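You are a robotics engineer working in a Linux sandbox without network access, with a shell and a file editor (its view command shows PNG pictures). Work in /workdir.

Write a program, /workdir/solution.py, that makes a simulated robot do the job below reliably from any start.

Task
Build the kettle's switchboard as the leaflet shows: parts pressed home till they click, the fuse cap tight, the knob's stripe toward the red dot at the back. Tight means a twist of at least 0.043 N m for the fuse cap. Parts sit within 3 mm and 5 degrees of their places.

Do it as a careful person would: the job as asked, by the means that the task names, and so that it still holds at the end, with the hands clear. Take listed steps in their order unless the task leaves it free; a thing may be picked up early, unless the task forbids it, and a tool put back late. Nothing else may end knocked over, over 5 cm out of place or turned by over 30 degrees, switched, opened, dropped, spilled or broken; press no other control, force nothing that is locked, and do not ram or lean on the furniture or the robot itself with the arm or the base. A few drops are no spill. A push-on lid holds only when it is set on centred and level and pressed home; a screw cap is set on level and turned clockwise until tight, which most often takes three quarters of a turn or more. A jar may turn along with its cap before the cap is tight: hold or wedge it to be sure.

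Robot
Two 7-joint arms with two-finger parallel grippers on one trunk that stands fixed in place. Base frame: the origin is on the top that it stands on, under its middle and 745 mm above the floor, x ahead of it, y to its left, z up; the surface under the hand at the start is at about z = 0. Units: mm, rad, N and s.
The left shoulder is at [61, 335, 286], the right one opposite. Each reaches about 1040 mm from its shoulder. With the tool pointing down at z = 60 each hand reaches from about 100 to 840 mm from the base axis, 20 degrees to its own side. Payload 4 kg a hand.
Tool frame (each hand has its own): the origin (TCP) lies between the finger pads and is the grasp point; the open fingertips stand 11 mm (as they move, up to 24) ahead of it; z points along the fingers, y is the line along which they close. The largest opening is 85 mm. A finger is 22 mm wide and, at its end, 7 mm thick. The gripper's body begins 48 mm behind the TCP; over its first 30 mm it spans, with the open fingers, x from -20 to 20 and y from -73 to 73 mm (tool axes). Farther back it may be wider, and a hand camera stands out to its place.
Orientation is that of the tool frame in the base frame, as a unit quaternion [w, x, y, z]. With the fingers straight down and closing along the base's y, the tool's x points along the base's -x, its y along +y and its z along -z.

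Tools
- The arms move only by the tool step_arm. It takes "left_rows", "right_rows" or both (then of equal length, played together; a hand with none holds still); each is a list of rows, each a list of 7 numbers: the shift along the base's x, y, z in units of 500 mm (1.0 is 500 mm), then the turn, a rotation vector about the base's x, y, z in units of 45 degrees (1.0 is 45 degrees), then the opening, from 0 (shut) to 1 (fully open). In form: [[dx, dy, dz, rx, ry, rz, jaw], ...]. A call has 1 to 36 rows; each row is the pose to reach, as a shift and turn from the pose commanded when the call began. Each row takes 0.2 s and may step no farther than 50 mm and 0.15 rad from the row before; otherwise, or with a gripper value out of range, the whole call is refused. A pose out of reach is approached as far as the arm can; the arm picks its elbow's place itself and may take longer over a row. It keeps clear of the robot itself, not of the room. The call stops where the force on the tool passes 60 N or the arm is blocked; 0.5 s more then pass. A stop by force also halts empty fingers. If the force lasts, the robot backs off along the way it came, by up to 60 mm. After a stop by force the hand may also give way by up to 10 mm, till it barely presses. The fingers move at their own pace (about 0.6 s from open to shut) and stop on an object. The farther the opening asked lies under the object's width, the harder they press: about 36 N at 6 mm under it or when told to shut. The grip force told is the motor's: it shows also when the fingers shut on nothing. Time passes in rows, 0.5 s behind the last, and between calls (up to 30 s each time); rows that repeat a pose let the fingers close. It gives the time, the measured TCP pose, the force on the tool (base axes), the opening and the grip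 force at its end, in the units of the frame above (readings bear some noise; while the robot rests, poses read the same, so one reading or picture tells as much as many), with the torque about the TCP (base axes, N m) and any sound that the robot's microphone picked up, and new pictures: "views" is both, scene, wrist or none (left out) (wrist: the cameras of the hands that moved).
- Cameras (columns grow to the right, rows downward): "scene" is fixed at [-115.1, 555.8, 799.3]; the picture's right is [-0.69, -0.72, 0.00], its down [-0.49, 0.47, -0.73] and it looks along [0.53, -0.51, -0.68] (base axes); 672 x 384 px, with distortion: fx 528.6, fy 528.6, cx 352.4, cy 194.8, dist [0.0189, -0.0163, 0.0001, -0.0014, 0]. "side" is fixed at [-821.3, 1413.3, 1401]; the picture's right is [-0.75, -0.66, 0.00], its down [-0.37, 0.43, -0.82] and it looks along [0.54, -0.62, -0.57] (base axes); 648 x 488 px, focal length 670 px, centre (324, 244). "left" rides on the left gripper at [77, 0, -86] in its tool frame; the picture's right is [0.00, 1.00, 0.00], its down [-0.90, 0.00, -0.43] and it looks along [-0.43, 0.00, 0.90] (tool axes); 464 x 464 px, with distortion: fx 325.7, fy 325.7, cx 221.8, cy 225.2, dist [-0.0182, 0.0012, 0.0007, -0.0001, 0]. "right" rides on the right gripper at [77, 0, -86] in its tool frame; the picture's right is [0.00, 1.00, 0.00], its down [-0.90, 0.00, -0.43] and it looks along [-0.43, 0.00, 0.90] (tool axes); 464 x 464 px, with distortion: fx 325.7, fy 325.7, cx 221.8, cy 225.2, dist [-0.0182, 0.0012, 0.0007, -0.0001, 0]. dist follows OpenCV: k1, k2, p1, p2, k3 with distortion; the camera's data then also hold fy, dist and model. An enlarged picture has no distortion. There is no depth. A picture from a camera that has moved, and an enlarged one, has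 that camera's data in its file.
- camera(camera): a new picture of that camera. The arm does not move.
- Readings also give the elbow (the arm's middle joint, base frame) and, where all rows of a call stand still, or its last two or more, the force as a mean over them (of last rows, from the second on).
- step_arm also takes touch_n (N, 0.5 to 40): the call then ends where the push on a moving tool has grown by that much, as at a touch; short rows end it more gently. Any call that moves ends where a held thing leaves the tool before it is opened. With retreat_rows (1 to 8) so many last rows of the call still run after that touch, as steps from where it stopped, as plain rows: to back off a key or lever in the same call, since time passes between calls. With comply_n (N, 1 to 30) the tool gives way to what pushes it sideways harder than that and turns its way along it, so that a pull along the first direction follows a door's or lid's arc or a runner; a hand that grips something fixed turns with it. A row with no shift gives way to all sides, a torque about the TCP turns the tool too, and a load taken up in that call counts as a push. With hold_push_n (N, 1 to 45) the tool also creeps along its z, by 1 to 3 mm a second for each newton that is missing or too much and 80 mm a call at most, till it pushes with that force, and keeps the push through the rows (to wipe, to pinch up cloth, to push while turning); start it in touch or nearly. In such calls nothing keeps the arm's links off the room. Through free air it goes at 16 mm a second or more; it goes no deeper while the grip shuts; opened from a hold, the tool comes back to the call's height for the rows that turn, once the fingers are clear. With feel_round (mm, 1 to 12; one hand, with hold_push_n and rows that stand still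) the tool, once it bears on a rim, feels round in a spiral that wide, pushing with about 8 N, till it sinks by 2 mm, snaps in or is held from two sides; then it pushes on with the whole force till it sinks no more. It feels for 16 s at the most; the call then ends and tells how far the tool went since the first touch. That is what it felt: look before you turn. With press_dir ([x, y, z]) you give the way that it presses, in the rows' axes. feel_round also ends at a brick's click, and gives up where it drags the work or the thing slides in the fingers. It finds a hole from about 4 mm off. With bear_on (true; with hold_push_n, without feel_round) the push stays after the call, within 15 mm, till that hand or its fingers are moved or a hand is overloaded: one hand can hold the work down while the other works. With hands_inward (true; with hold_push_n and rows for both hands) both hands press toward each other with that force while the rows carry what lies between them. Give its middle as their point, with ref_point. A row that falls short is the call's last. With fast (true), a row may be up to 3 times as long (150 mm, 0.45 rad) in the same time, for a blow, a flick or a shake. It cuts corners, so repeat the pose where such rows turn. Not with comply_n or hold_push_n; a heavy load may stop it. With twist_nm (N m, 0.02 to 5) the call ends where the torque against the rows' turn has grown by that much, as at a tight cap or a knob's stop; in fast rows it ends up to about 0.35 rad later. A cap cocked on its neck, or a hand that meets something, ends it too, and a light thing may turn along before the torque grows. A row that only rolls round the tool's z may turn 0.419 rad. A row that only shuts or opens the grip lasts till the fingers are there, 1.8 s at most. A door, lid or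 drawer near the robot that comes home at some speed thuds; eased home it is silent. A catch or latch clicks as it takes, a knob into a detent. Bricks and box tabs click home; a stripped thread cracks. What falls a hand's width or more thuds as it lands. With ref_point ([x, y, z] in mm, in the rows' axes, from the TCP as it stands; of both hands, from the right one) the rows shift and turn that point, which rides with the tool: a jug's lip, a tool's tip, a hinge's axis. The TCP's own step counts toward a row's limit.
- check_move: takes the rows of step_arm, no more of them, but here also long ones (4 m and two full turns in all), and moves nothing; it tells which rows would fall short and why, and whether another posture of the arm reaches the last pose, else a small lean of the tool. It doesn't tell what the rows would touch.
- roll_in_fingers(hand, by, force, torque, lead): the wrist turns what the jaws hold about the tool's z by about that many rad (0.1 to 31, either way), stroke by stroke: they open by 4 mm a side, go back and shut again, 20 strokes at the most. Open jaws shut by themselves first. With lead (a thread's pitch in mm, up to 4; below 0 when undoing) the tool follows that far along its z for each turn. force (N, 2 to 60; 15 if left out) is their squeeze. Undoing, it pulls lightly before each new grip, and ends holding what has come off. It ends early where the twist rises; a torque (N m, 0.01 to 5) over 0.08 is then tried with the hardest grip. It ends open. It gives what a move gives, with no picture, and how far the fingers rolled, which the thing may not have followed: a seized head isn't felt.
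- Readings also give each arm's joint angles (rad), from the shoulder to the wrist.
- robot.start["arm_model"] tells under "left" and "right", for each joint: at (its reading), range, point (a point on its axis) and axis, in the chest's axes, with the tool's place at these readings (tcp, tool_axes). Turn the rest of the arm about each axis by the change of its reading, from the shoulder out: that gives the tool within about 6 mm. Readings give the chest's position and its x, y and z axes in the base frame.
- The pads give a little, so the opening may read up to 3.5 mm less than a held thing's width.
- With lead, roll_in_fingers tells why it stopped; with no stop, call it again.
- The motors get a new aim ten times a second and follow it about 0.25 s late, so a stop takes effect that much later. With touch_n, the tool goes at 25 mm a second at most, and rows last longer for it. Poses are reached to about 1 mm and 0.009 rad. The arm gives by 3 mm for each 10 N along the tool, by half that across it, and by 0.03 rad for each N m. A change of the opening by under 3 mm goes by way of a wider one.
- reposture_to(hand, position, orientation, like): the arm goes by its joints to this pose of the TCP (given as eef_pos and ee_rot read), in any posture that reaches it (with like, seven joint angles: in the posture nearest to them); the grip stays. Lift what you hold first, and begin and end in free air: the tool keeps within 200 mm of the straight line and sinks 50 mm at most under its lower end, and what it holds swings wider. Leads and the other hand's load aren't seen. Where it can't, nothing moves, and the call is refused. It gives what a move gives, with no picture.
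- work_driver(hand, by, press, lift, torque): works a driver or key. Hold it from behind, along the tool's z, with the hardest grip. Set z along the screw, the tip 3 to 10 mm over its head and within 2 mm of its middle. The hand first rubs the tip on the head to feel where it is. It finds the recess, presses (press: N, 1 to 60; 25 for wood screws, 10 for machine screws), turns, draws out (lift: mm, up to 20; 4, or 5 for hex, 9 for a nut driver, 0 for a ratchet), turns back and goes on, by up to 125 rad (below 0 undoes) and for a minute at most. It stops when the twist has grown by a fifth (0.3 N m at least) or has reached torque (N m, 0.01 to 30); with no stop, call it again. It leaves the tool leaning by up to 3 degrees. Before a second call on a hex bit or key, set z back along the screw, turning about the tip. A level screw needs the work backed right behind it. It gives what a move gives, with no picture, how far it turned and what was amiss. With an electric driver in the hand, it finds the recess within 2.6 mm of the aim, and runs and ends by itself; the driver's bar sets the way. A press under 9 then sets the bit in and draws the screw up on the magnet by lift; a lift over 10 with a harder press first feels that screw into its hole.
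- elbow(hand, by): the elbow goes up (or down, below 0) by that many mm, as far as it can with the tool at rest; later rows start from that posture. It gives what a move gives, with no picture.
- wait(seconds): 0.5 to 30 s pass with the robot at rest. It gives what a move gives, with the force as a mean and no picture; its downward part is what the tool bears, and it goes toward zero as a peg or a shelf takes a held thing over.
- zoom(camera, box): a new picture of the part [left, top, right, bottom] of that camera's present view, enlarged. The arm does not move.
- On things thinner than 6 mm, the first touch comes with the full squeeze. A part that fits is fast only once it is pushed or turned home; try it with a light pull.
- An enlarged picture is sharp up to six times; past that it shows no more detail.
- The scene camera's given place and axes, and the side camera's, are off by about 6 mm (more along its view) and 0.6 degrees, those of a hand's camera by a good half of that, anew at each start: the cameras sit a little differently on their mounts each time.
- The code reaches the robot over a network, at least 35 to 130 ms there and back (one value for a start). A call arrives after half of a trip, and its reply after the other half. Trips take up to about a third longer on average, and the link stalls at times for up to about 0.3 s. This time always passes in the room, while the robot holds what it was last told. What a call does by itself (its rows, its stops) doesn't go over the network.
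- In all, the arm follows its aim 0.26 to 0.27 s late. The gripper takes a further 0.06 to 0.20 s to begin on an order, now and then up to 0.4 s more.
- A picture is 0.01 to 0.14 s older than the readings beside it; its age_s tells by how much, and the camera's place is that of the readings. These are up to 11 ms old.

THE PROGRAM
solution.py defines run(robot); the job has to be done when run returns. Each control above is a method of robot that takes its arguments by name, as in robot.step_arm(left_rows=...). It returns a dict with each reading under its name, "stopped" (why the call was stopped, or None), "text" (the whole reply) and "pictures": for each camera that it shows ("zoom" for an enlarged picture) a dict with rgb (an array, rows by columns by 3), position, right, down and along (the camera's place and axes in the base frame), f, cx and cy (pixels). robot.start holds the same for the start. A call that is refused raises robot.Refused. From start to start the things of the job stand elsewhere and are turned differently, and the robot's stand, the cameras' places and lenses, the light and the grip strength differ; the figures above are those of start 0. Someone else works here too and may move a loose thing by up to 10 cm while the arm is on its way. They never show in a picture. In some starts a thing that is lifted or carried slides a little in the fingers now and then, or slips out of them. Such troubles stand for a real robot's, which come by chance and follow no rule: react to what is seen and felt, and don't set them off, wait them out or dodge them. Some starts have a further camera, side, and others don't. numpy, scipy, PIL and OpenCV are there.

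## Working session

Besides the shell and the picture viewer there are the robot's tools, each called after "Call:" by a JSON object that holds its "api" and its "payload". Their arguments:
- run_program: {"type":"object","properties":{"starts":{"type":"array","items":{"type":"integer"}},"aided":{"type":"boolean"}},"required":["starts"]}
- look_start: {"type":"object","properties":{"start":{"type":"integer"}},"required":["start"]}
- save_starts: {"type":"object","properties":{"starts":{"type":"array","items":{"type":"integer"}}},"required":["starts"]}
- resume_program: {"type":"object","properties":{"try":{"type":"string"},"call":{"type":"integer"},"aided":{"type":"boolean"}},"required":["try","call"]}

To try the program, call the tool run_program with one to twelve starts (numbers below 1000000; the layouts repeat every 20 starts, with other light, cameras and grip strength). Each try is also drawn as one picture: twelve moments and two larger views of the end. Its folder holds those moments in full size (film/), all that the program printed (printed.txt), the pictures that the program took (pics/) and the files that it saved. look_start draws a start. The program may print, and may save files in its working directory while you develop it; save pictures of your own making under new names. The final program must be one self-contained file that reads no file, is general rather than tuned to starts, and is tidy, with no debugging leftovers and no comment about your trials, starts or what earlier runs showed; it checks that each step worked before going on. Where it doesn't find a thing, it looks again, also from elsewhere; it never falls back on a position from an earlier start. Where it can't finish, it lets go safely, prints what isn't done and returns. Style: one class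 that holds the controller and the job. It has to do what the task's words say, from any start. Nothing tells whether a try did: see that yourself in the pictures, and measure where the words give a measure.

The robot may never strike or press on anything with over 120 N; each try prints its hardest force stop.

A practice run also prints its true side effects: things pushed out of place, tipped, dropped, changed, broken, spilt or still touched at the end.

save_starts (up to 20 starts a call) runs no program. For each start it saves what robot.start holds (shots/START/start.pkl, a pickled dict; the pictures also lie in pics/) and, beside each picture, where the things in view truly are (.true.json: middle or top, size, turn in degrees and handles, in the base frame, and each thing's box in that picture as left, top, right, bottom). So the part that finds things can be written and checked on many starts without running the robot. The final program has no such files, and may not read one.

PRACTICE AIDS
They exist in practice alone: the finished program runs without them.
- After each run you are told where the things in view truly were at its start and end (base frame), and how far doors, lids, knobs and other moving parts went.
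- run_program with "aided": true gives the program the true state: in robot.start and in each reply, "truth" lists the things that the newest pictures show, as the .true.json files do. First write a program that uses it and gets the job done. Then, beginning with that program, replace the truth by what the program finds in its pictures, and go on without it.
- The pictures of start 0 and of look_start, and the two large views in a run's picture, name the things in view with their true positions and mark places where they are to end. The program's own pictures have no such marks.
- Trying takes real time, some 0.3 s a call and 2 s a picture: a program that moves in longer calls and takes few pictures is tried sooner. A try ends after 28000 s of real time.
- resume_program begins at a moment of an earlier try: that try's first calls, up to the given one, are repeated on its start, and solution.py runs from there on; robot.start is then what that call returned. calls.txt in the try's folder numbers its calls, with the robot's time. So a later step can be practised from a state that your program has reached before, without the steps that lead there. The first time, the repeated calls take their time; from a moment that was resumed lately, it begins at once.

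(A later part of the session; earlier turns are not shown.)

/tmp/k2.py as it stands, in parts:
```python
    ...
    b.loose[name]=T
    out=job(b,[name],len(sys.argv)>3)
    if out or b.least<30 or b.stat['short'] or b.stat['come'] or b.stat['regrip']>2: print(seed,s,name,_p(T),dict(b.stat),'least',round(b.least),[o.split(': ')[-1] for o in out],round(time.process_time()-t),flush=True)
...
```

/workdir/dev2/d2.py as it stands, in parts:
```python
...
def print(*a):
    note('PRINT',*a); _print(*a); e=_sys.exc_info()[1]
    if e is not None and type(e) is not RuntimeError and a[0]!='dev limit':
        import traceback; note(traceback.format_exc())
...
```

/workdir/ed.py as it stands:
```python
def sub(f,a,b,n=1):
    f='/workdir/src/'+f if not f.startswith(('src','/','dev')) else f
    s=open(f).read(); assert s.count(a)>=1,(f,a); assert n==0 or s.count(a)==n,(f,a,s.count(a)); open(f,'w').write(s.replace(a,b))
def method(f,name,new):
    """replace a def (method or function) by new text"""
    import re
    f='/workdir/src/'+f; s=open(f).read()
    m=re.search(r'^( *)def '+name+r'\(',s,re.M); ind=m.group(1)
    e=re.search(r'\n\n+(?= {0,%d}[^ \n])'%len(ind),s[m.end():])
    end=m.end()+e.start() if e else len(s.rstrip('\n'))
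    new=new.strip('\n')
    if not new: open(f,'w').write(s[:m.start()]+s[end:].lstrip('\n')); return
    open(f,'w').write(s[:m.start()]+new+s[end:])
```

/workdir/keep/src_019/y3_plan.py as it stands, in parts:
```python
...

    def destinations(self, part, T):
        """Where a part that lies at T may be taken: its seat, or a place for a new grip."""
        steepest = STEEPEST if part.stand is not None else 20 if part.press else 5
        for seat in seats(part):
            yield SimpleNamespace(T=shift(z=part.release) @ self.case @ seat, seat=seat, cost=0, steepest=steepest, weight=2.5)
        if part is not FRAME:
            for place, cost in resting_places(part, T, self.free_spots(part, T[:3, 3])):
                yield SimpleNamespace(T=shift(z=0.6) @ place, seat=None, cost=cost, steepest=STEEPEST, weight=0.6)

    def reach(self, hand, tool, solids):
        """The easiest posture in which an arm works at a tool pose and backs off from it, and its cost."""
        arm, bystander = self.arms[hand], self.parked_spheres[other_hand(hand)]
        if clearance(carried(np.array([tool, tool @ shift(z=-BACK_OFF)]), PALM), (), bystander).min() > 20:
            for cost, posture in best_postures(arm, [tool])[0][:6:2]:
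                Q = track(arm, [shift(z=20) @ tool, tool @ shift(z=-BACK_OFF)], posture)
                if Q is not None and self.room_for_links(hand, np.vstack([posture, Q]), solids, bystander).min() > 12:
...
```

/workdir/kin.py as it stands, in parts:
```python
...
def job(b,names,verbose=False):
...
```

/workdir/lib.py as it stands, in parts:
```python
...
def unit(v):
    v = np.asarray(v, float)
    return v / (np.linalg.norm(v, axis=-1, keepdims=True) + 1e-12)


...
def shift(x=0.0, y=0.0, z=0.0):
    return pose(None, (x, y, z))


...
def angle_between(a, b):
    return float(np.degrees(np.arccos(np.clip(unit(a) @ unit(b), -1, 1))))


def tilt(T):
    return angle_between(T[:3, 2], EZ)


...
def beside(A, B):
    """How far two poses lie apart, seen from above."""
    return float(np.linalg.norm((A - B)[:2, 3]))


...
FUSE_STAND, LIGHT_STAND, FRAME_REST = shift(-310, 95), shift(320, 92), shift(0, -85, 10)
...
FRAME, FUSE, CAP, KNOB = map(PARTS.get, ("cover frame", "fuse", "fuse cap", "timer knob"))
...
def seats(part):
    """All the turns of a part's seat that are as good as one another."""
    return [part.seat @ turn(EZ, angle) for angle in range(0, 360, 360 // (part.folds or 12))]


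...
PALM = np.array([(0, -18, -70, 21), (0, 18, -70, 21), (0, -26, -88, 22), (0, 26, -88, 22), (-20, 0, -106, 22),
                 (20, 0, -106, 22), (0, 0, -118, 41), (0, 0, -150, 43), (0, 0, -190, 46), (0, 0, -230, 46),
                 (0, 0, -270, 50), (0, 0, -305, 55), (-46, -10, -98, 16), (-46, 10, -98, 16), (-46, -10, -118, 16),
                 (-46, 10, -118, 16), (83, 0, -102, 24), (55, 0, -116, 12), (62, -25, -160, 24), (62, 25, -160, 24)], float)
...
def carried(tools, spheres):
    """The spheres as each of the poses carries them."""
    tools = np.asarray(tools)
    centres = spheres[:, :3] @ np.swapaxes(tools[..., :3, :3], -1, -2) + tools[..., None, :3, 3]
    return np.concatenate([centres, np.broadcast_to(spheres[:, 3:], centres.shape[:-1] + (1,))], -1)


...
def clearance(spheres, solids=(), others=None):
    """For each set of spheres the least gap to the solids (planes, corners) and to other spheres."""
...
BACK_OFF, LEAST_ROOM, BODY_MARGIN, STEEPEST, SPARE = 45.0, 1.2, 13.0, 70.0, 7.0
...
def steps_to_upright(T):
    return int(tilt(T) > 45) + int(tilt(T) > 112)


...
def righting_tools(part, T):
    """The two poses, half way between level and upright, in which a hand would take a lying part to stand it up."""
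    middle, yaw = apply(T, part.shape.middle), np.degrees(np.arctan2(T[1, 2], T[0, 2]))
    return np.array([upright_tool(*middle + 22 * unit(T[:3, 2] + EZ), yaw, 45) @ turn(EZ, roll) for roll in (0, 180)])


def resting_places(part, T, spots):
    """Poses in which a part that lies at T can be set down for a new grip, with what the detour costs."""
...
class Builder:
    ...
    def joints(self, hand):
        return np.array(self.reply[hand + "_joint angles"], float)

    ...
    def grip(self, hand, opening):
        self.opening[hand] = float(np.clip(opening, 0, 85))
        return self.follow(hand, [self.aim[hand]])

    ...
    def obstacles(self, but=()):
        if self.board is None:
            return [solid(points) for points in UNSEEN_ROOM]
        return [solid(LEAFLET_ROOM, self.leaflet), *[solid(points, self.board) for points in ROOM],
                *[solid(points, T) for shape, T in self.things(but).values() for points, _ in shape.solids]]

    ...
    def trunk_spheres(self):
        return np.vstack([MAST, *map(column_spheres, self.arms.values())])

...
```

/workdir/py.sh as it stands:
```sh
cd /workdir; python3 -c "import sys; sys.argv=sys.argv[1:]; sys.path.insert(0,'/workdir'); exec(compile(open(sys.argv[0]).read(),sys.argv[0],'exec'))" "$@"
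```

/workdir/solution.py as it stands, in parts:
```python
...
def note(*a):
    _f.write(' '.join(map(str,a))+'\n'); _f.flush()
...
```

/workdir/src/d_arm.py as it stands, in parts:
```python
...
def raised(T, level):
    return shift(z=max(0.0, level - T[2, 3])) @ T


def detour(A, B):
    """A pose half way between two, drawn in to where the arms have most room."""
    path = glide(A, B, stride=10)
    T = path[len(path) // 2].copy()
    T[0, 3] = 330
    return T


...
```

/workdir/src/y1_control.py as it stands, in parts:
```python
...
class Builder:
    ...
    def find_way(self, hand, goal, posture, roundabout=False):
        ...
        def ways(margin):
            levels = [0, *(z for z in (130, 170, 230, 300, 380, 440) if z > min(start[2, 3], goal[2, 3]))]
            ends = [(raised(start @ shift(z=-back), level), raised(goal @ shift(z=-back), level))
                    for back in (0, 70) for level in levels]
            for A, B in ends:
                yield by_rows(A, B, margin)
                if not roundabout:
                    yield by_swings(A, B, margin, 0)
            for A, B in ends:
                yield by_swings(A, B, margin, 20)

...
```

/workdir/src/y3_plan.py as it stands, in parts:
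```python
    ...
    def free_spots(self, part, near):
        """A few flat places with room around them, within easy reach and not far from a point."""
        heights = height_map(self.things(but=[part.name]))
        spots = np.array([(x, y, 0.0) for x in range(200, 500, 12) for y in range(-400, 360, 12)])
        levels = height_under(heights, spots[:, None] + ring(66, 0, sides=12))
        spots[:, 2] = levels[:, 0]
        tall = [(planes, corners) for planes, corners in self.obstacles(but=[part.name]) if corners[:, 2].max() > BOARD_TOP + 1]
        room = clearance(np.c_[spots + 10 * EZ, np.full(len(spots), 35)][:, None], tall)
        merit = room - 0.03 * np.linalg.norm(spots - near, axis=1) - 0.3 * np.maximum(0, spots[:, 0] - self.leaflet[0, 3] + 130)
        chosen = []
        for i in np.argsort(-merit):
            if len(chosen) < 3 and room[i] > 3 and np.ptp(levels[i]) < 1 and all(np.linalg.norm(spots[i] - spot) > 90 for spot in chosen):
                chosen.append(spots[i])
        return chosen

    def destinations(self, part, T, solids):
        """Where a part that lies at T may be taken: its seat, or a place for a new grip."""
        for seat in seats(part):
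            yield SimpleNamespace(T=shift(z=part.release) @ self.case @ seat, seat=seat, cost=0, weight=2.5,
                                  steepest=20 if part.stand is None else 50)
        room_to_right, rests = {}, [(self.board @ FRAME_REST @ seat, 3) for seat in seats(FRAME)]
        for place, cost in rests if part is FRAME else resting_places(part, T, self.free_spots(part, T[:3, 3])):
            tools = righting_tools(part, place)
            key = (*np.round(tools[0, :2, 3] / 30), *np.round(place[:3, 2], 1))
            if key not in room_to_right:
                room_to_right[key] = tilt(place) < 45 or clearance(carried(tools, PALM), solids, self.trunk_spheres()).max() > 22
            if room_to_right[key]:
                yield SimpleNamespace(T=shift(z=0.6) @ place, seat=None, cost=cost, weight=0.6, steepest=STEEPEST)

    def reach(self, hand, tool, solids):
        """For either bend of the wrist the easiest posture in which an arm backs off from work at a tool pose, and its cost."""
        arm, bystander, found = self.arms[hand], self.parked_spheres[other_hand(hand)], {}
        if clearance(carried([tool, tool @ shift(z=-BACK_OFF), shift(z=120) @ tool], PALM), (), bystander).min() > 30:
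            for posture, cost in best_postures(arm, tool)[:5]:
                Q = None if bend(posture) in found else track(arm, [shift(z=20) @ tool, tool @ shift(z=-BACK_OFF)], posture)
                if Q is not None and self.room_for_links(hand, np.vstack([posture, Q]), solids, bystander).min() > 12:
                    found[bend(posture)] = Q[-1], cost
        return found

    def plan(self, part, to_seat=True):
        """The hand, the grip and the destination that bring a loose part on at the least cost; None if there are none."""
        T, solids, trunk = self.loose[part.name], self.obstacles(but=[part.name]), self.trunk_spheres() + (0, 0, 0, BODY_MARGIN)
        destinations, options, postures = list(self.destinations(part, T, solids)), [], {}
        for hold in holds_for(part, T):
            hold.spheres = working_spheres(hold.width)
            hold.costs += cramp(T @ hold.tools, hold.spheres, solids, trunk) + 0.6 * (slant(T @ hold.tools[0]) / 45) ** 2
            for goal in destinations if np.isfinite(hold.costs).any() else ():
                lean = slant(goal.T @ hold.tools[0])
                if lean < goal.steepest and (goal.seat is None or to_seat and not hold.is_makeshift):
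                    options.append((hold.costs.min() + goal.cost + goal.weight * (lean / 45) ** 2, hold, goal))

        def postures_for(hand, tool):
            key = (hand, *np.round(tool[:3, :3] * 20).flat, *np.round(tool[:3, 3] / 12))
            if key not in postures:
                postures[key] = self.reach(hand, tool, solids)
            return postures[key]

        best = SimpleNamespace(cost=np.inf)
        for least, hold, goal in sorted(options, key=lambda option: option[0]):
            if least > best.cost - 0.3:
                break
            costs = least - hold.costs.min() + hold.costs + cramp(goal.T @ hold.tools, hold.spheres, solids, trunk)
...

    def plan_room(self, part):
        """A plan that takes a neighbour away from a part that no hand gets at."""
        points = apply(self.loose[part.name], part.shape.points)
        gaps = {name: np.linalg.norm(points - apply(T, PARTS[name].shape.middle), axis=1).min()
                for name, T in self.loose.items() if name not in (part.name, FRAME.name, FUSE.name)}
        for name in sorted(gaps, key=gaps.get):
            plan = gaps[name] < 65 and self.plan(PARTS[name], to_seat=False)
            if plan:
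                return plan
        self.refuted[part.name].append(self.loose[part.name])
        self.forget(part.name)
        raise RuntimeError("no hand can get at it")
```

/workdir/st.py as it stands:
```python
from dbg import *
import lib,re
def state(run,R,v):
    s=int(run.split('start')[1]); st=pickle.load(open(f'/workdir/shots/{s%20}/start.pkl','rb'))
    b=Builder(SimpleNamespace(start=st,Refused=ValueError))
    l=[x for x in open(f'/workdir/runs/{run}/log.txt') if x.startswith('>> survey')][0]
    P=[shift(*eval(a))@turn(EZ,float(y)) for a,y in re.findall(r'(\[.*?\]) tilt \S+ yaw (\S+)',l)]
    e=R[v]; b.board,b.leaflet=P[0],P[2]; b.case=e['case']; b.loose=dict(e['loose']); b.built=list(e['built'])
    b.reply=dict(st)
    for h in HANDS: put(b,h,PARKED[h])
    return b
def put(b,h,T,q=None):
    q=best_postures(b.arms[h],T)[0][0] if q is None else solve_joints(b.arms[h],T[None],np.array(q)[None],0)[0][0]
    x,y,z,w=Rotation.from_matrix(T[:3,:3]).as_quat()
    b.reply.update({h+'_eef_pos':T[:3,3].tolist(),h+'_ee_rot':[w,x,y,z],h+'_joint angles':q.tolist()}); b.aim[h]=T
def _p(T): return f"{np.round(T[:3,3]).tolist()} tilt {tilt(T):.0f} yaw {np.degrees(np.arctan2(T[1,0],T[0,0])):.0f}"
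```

```bash
cd /workdir && (for s in 102 107 0; do sh py.sh /tmp/k2.py $s $((s+1)) v; done > /tmp/k1a.txt 2>&1 & sleep 2; for s in 110 10 18; do sh py.sh /tmp/k2.py $s $((s+1)) v; done > /tmp/k1b.txt 2>&1; wait); cat /tmp/k1a.txt /tmp/k1b.txt | sed -e "s/'calls': [0-9]*, 'rows': [0-9]*, //" -e "s/'//g" -e 's/\.0//g'| cut -c1-150
```

```text
   pilot lamp left cost 7.92 w 40 slant 0 rest [224, -192, 20] tilt 90 yaw 90
   pilot lamp left cost 7.44 w 40 slant 0 rest [224, -192, 20] tilt 90 yaw 90
   pilot lamp left cost 7.83 w 40 slant 0 rest [224, -192, 20] tilt 90 yaw 90
   pilot lamp right cost 8.16 w 40 slant 15 rest [224, -192, 20] tilt 90 yaw 90
   pilot lamp right cost 8.39 w 40 slant 15 rest [224, -192, 20] tilt 90 yaw 90
   pilot lamp left cost 8.69 w 40 slant 30 rest [224, -192, 20] tilt 90 yaw 90
   pilot lamp left cost 8.68 w 40 slant 30 rest [224, -192, 20] tilt 90 yaw 90
   pilot lamp left cost 8.94 w 40 slant 0 rest [224, -192, 20] tilt 90 yaw 90
102 13 pilot lamp [523, 418, 11] tilt 90 yaw -148 {regrip: 8, swings: 10} least 83 [pilot lamp FAILED] 71
   fuse left cost 8.41 w 6 slant 0 rest [248, -94, 13] tilt 90 yaw 90
   fuse left cost 8.22 w 6 slant 0 rest [248, -94, 13] tilt 90 yaw 90
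   fuse right cost 8.45 w 6 slant 0 rest [248, -94, 13] tilt 90 yaw 90
   fuse right cost 8.50 w 6 slant 0 rest [248, -94, 13] tilt 90 yaw 90
   fuse left cost 8.62 w 6 slant 0 rest [248, -130, 13] tilt 90 yaw -90
   fuse right cost 4.76 w 6 slant 60 seat [380, -9, 58] tilt 0 yaw 90
107 2 fuse [277, -116, 12] tilt 90 yaw 177 {swings: 1, regrip: 5} least 233 [] 32
   fuse right cost 9.32 w 6 slant 0 rest [200, -94, 13] tilt 90 yaw 90
   fuse left cost 8.33 w 6 slant 0 rest [200, -94, 13] tilt 90 yaw 90
   fuse left cost 8.55 w 6 slant 0 rest [200, -130, 13] tilt 90 yaw -90
   fuse right cost 4.79 w 6 slant 60 seat [330, -9, 58] tilt 0 yaw 90
0 9 fuse [204, -568, 3] tilt 90 yaw -67 {regrip: 3, swings: 2} least 221 [] 20
   night light right cost 7.13 w 38 slant 0 rest [284, 91, 27] tilt 90 yaw 180
   night light left cost 3.60 w 38 slant 60 seat [380, -155, 61] tilt 0 yaw -90
   night light left cost 5.10 w 38 slant 60 seat [380, -155, 61] tilt 0 yaw -90
   night light left cost 6.60 w 38 slant 60 seat [380, -155, 61] tilt 0 yaw -90
   night light right cost 78 w 38 slant 0 rest [284, 91, 27] tilt 90 yaw 180
   night light left cost 74 w 38 slant 0 rest [284, 91, 27] tilt 90 yaw 180
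   night light left cost 7.11 w 38 slant 0 rest [284, 91, 27] tilt 90 yaw 180
   night light right cost 7.31 w 38 slant 0 rest [284, 91, 27] tilt 90 yaw 180
110 4 night light [286, 81, 26] tilt 90 yaw 86 {swings: 22, regrip: 5, short: 6, come: 6} least 233 [the way with it is barred, the way with it is bar
   night light right cost 7.28 w 38 slant 15 rest [200, 187, 27] tilt 90 yaw 180
   night light right cost 7.17 w 38 slant 15 rest [200, 163, 27] tilt 90 yaw 180
   night light right cost 7.32 w 38 slant 0 rest [200, 189, 27] tilt 90 yaw 0
   night light left cost 3.11 w 38 slant 60 seat [330, -105, 61] tilt 0 yaw -90
10 16 night light [170, 214, 26] tilt 90 yaw -175 {regrip: 3, swings: 1} least 183 [] 12
   white switch right cost 7.72 w 40 slant 0 rest [248, 171, 20] tilt 90 yaw 90
   white switch left cost 4.42 w 40 slant 60 rest [248, 176, 10] tilt 0 yaw 180
   white switch right cost 0.72 w 40 slant 0 seat [330, -122, 49] tilt 0 yaw 90
18 9 white switch [480, 251, 11] tilt 90 yaw -19 {come: 1, regrip: 2, swings: 1} least 233 [] 27
```

```bash
cd /workdir && cat > /tmp/e16.py <<'EOF'
from ed import *
method('y3_plan.py','destinations','''    def destinations(self, part, T):
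        """Where a part that lies at T may be taken: its seat, or a place for a new grip."""
        goals = [SimpleNamespace(T=shift(z=part.release) @ self.case @ seat, seat=seat, cost=0, weight=2.5,
                                 steepest=20 if part.stand is None else 50) for seat in seats(part)]
        solids, room_to_right = self.obstacles(but=[part.name]), {}
        rests = [(self.board @ FRAME_REST @ seat, 3) for seat in seats(FRAME)]
        for place, cost in rests if part is FRAME else resting_places(part, T, self.free_spots(part, T[:3, 3])):
            tools = righting_tools(part, place)
            key = (*np.round(tools[0, :2, 3] / 30), *np.round(place[:3, 2], 1))
            if key not in room_to_right:
                room_to_right[key] = tilt(place) < 45 or clearance(carried(tools, PALM), solids, self.trunk_spheres()).max() > 22
            if room_to_right[key]:
                goals.append(SimpleNamespace(T=shift(z=0.6) @ place, seat=None, cost=cost, weight=0.6, steepest=STEEPEST))
        return goals
''')
sub('y3_plan.py','''    def plan(self, part, to_seat=True):
        """The hand, the grip and the destination that bring a loose part on at the least cost; None if there are none."""
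        T, solids, trunk = self.loose[part.name], self.obstacles(but=[part.name]), self.trunk_spheres() + (0, 0, 0, BODY_MARGIN)
        destinations, options, postures = list(self.destinations(part, T, solids)), [], {}
''','''    def best_move(self, part, T, destinations):
        """The hand, the grip and the destination that bring a part on from T at the least cost; None if there are none."""
        solids, trunk = self.obstacles(but=[part.name]), self.trunk_spheres() + (0, 0, 0, BODY_MARGIN)
        options, postures = [], {}
''')
sub('y3_plan.py',"(goal.seat is None or to_seat and not hold.is_makeshift)","(goal.seat is None or not hold.is_makeshift)")
sub('y3_plan.py','''    def plan_room(self, part):''','''    def plan(self, part, to_seat=True):
        """The best move for a loose part that does not lay it down where it cannot be righted from."""
        T = self.loose[part.name]
        goals = [goal for goal in self.destinations(part, T) if to_seat or goal.seat is None]
        moves = [self.best_move(part, T, goals)]
        while moves[-1] and len(moves) < 12:
            place = moves[-1].goal.T
            onward = [goal for goal in self.destinations(part, place) if steps_to_upright(goal.T) < steps_to_upright(place)]
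            if not steps_to_upright(place) or self.best_move(part, place, onward):
                return moves[-1]
            goals = [goal for goal in goals if beside(goal.T, place) > 45 or angle_between(goal.T[:3, 2], place[:3, 2]) > 20]
            moves.append(self.best_move(part, T, goals))
        return moves[0]

    def plan_room(self, part):''')
sub('y3_plan.py',"if len(chosen) < 3 and","if len(chosen) < 4 and")
EOF
sh py.sh /tmp/e16.py;  (for s in 102 107 0 115; do sh py.sh /tmp/k2.py $s $((s+1)) v; done > /tmp/k1a.txt 2>&1 & sleep 2; for s in 110 10 18; do sh py.sh /tmp/k2.py $s $((s+1)) v; done > /tmp/k1b.txt 2>&1; wait); cat /tmp/k1a.txt /tmp/k1b.txt | sed -e "s/'calls': [0-9]*, 'rows': [0-9]*, //" -e "s/'//g" -e 's/\.0,/,/g'| cut -c1-150
```

```text
   pilot lamp left cost 7.92 w 40 slant 0 rest [224, -192, 20.0] tilt 90 yaw 90
   pilot lamp right cost 5.36 w 40 slant 60 rest [260, 260, 10.0] tilt 0 yaw -45
   pilot lamp right cost 0.51 w 40 slant 0 seat [330, 118, 49.0] tilt 0 yaw -90
102 13 pilot lamp [523, 418, 11.0] tilt 90 yaw -148 {regrip: 2, short: 1, swings: 2} least 56 [] 26
   fuse left cost 8.48 w 6 slant 0 rest [248, -130, 13.0] tilt 90 yaw -90
   fuse right cost 4.76 w 6 slant 60 seat [380, -9, 58.0] tilt 0 yaw 90
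ok
   fuse right cost 9.32 w 6 slant 0 rest [200, 74, 13.0] tilt 90 yaw 90
   fuse left cost 4.94 w 6 slant 60 seat [330, -9, 58.0] tilt 0 yaw 90
ok
115 6 fuse [140, -10, 3.0] tilt 90 yaw 148 {} least 1000000000 [no hand can get at it] 2
   night light right cost 7.13 w 38 slant 0 rest [284, 91, 27.0] tilt 90 yaw 180
   night light left cost 3.60 w 38 slant 60 seat [380, -155, 61.0] tilt 0 yaw -90
   night light left cost 5.10 w 38 slant 60 seat [380, -155, 61.0] tilt 0 yaw -90
   night light left cost 6.60 w 38 slant 60 seat [380, -155, 61.0] tilt 0 yaw -90
   night light right cost 7.08 w 38 slant 0 rest [284, 91, 27.0] tilt 90 yaw 180
   night light left cost 7.04 w 38 slant 0 rest [284, 91, 27.0] tilt 90 yaw 180
   night light left cost 7.11 w 38 slant 0 rest [284, 91, 27.0] tilt 90 yaw 180
   night light right cost 7.31 w 38 slant 0 rest [284, 91, 27.0] tilt 90 yaw 180
110 4 night light [286, 81, 26.0] tilt 90 yaw 86 {swings: 22, regrip: 5, short: 6, come: 6} least 233 [the way with it is barred, the way with it is b
   night light right cost 7.46 w 38 slant 0 rest [200, 237, 27.0] tilt 90 yaw 0
   night light left cost 3.08 w 38 slant 60 seat [330, -105, 61.0] tilt 0 yaw -90
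ok
   white switch right cost 7.72 w 40 slant 0 rest [248, 171, 20.0] tilt 90 yaw 90
   white switch left cost 4.42 w 40 slant 60 rest [248, 176, 10.0] tilt 0 yaw 180
   white switch right cost 0.72 w 40 slant 0 seat [330, -122, 49.0] tilt 0 yaw 90
18 9 white switch [480, 251, 11.0] tilt 90 yaw -19 {come: 1, regrip: 2, swings: 1} least 233 [] 40
```

```bash
cd /workdir && python3 - <<'EOF'
s=open('/tmp/k2.py').read()
s=s.replace("    out=job(b","""    if len(sys.argv)>4:
        fw=b.find_way
        def fw2(h,g,p,r=False):
            w=fw(h,g,p,r); print('    way',h,_p(b.aim[h]),b.joints(h).round(1),'->',_p(g),p.round(1),w and [len(x) for x in w]); return w
        b.find_way=fw2
        fo=b.follow
        def fo2(h,path,**o):
            r=fo(h,path,**o)
            if not r: print('    short',sys._getframe(2).f_code.co_name,b.joints(h).round(2),_p(b.aim[h]))
            return r
        b.follow=fo2
    out=job(b""")
open('/tmp/k2.py','w').write(s)
EOF
sh py.sh /tmp/k2.py 110 111 v w 2>&1 | sed -e 's/\.0,/,/g' -e 's/  */ /g' | head -22 | cut -c1-190;  sh py.sh /tmp/k2.py 102 103 v w 2>&1 | grep -B2 short | cut -c1-200
```

```text
 night light right cost 7.13 w 38 slant 0 rest [284, 91, 27.0] tilt 90 yaw 180
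 way right [290, -540, 320.0] tilt 180 yaw -0 [-0.7 0. 0.1 1.8 -0. 1.3 0.7] -> [313, 80, 92.0] tilt 180 yaw -4 [ 1. 0.7 0. 1.7 -0. 0.8 -1.1] [15, 0, 0]
 way right [313, 80, 77.0] tilt 180 yaw -4 [ 0.7 0.7 -0.5 1.7 0.5 0.8 -1.5] -> [284, 118, 82.0] tilt 180 yaw 90 [ 1.1 0.7 -0.1 1.6 0.1 0.8 0.4] [2, 1, 2]
 night light left cost 3.60 w 38 slant 60 seat [380, -155, 61.0] tilt 0 yaw -90
 way right [284, 118, 92.0] tilt 180 yaw 90 [ 1.1 0.7 -0.1 1.6 0.1 0.8 0.4] -> [290, -540, 320.0] tilt 180 yaw -0 [-0.7 0. 0.1 1.8 -0. 1.3 0.7] [16, 0, 0]
 way left [290, 540, 320.0] tilt 180 yaw -0 [-0.7 0. 0.1 1.8 -0. 1.3 0.7] -> [284, 175, 59.0] tilt 120 yaw -90 [-0.7 1.1 -0.3 2.5 -1.2 0.6 -2.9] [35, 0, 0]
 short job [-0.24 1.08 0.1 2.51 -1.52 1.06 -2.61] [284, 136, 44.0] tilt 120 yaw -90
 way left [284, 136, 44.0] tilt 120 yaw -90 [-0.2 1.1 0.1 2.5 -1.5 1.1 -2.6] -> [391, -155, 146.0] tilt 150 yaw -0 [ 0.8 1.2 -0. 0.5 -0.3 1.8 -0.8] None
 way left [284, 136, 44.0] tilt 120 yaw -90 [-0.2 1.1 0.1 2.5 -1.5 1.1 -2.6] -> [391, -155, 146.0] tilt 150 yaw -0 [ 0.7 1.1 -0.1 0.6 -0.3 1.8 -0.8] None
 way left [284, 136, 44.0] tilt 120 yaw -90 [-0.2 1.1 0.1 2.5 -1.5 1.1 -2.6] -> [391, -155, 146.0] tilt 150 yaw -0 [ 0.8 1.2 -0. 0.5 -0.3 1.8 -0.8] None
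 way left [284, 136, 44.0] tilt 120 yaw -90 [-0.2 1.1 0.1 2.5 -1.5 1.1 -2.6] -> [391, -155, 146.0] tilt 150 yaw -0 [ 0.7 1.1 -0.1 0.6 -0.3 1.8 -0.8] None
 way left [284, 136, 44.0] tilt 120 yaw -90 [-0.2 1.1 0.1 2.5 -1.5 1.1 -2.6] -> [391, -155, 146.0] tilt 150 yaw -0 [ 0.8 1.1 0.2 0.6 2.6 -1.8 2.4] None
 way left [284, 136, 44.0] tilt 120 yaw -90 [-0.2 1.1 0.1 2.5 -1.5 1.1 -2.6] -> [391, -155, 146.0] tilt 150 yaw -0 [ 0.6 1.3 -1. 0.6 -2.7 -1.8 2. ] None
 way left [284, 136, 44.0] tilt 120 yaw -90 [-0.2 1.1 0.1 2.5 -1.5 1.1 -2.6] -> [391, -155, 146.0] tilt 150 yaw -0 [ 0.8 1.2 -0. 0.5 -0.3 1.8 -0.8] None
 way left [284, 136, 44.0] tilt 120 yaw -90 [-0.2 1.1 0.1 2.5 -1.5 1.1 -2.6] -> [391, -155, 146.0] tilt 150 yaw -0 [ 0.7 1.1 -0.1 0.6 -0.3 1.8 -0.8] None
 way left [284, 136, 44.0] tilt 120 yaw -90 [-0.2 1.1 0.1 2.5 -1.5 1.1 -2.6] -> [391, -155, 146.0] tilt 150 yaw -0 [ 0.8 1.2 -0. 0.5 -0.3 1.8 -0.8] None
 way left [284, 136, 44.0] tilt 120 yaw -90 [-0.2 1.1 0.1 2.5 -1.5 1.1 -2.6] -> [391, -155, 146.0] tilt 150 yaw -0 [ 0.7 1.1 -0.1 0.6 -0.3 1.8 -0.8] None
 way left [284, 136, 44.0] tilt 120 yaw -90 [-0.2 1.1 0.1 2.5 -1.5 1.1 -2.6] -> [391, -155, 146.0] tilt 150 yaw -0 [ 0.8 1.1 0.2 0.6 2.6 -1.8 2.4] None
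 way left [284, 136, 44.0] tilt 120 yaw -90 [-0.2 1.1 0.1 2.5 -1.5 1.1 -2.6] -> [391, -155, 146.0] tilt 150 yaw -0 [ 0.6 1.3 -1. 0.6 -2.7 -1.8 2. ] None
 short lay_aside [-0.24 1.08 0.1 2.51 -1.52 1.06 -2.61] [284, 136, 44.0] tilt 120 yaw -90
 way left [284, 136, 44.0] tilt 120 yaw -90 [-0.2 1.1 0.1 2.5 -1.5 1.1 -2.6] -> [284, 136, 67.0] tilt 120 yaw -90 [-1. 1.4 -0.9 2.5 -0.4 0. 2.4] [3, 1, 2]
 night light left cost 5.10 w 38 slant 60 seat [380, -155, 61.0] tilt 0 yaw -90
    way left [224.0, -217.0, 83.0] tilt 180 yaw -90 [ 1.   0.9 -0.5  1.3  0.5  1.  -0. ] -> [290.0, 540.0, 320.0] tilt 180 yaw -0 [-0.7  0.   0.1  1.8 -0.   1.3  0.7] [18, 0, 0]
    way right [290.0, -540.0, 320.0] tilt 180 yaw -0 [-0.7  0.   0.1  1.8 -0.   1.3  0.7] -> [224.0, -277.0, 54.0] tilt 120 yaw 90 [-0.7  1.   0.3  2.4 -0.9  1.  -2.7] [35, 0, 0]
    short job [-0.49  1.09  0.43  2.51 -1.09  1.13 -2.51] [225.0, -239.0, 53.0] tilt 120 yaw 90
--
    way right [284.0, 236.0, 95.0] tilt 150 yaw -45 [ 0.9  0.9  0.   1.4 -0.7  0.9 -1.3] -> [265.0, 255.0, 95.0] tilt 180 yaw 135 [ 1.2  0.9 -0.1  1.1  0.1  1.1  1.1] [23, 0, 0]
    way right [265.0, 255.0, 80.0] tilt 180 yaw 135 [ 1.1  1.  -0.4  1.1  0.4  1.1  0.9] -> [330.0, 111.0, 142.0] tilt 180 yaw 90 [ 1.   0.7 -0.1  1.5  0.   1.   0.5] [8, 0, 0]
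102 13 pilot lamp [523.0, 418.0, 11.0] tilt 90 yaw -148 {'calls': 30, 'rows': 174, 'regrip': 2, 'short': 1, 'swings': 2} least 56 [] 25
```

```bash
cd /workdir && cat > /tmp/e17.py <<'EOF'
from ed import *
sub('y3_plan.py',"[shift(z=20) @ tool, tool @ shift(z=-BACK_OFF)]","[shift(z=30) @ tool, tool @ shift(z=-BACK_OFF)]")
sub('d_arm.py','''def detour(A, B):''','''def drawn_off(arm, T, posture):
    """The pose from which a tool rises freely: back along its fingers, or outward where the elbow is folded up."""
    outward = unit((T[:3, 3] - 300 * T[:3, 2] - arm.points[1]) * (1, 1, 0))
    return shift(*70 * outward) @ T if posture[3] > 2.3 else T @ shift(z=-70)


def detour(A, B):''')
sub('y1_control.py','''            ends = [(raised(start @ shift(z=-back), level), raised(goal @ shift(z=-back), level))
                    for back in (0, 70) for level in levels]
''','''            starts, goals = (start, drawn_off(arm, start, now)), (goal, drawn_off(arm, goal, posture))
            ends = [(raised(starts[i], level), raised(goals[k], level)) for i, k in ((0, 0), (1, 1), (1, 0)) for level in levels]
''')
EOF
sh py.sh /tmp/e17.py; (timeout 570 sh py.sh /tmp/k2.py 20 100 > /tmp/k1a.txt 2>&1 &  sleep 3; timeout 570 sh py.sh /tmp/k2.py 110 200 > /tmp/k1b.txt 2>&1; wait); cat /tmp/k1a.txt /tmp/k1b.txt | grep -c '^ok';  cat /tmp/k1a.txt /tmp/k1b.txt | grep -v '^ok' | sed -e "s/'calls': [0-9]*, 'rows': [0-9]*, //" -e "s/'//g" -e 's/\.0//g'| cut -c1-200
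```

```text
63
42 11 fuse cap [285, 373, 19] tilt 90 yaw 34 {regrip: 2, come: 1} least 124 [] 43
46 3 timer knob [111, -6, 13] tilt 90 yaw -81 {regrip: 2, come: 1} least 232 [to] 62
115 6 fuse [140, -10, 3] tilt 90 yaw 148 {} least 1000000000 [no hand can get at it] 2
```

```bash
cd /workdir && cat > final.sh <<'EOF'
cd /workdir; (for f in src/[a-x]*.py; do cat $f; printf '\n\n'; done; cat src/y*.py) > solution.py; python3 -c "import ast;ast.parse(open('solution.py').read())"
EOF
sh final.sh; wc solution.py; awk '{n=length($0); if(n>120)a++; if(n>130)b++; if(n>140)c++} END{print a,b,c}' solution.py; head -32 solution.py; python3 -m pyflakes solution.py 2>&1 | head; python3 - <<'EOF'
import ast,re
s=open('/workdir/solution.py').read(); t=ast.parse(s)
names=[n.name for n in ast.walk(t) if isinstance(n,ast.FunctionDef)]+[x.id for n in t.body if isinstance(n,ast.Assign) for x in ast.walk(n.targets[0]) if isinstance(x,ast.Name)]
print('unused',[n for n in names if len(re.findall(r'\b'+n+r'\b',s))<2])
EOF
which black autopep8 yapf ruff
```

```text
  2184  14265 117255 solution.py
89 15 
import contextlib
import functools
import itertools
import re
from types import SimpleNamespace

import cv2
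import numpy as np
from scipy.optimize import least_squares, linear_sum_assignment, linprog
from scipy.spatial import ConvexHull
from scipy.spatial.transform import Rotation

# ---------------------------------------------------------------- poses (4 x 4, mm)

EX, EY, EZ = np.eye(3)


def unit(v):
    v = np.asarray(v, float)
    return v / (np.linalg.norm(v, axis=-1, keepdims=True) + 1e-12)


def pose(rotation=None, position=(0, 0, 0)):
    T = np.eye(4)
    if rotation is not None:
        T[:3, :3] = rotation
    T[:3, 3] = position
    return T


def shift(x=0.0, y=0.0, z=0.0):
    return pose(None, (x, y, z))
python3.13: No module named pyflakes
unused ['__init__']
which: no black in (/usr/local/sbin:/usr/local/bin:/usr/sbin:/usr/bin:/sbin:/bin)
which: no autopep8 in (/usr/local/sbin:/usr/local/bin:/usr/sbin:/usr/bin:/sbin:/bin)
which: no yapf in (/usr/local/sbin:/usr/local/bin:/usr/sbin:/usr/bin:/sbin:/bin)
which: no ruff in (/usr/local/sbin:/usr/local/bin:/usr/sbin:/usr/bin:/sbin:/bin)
```

```bash
cd /workdir && cp -r src keep/src_032 && cp solution.py keep/solution_032.py && grep -c "note(" solution.py
```

```text
0
```

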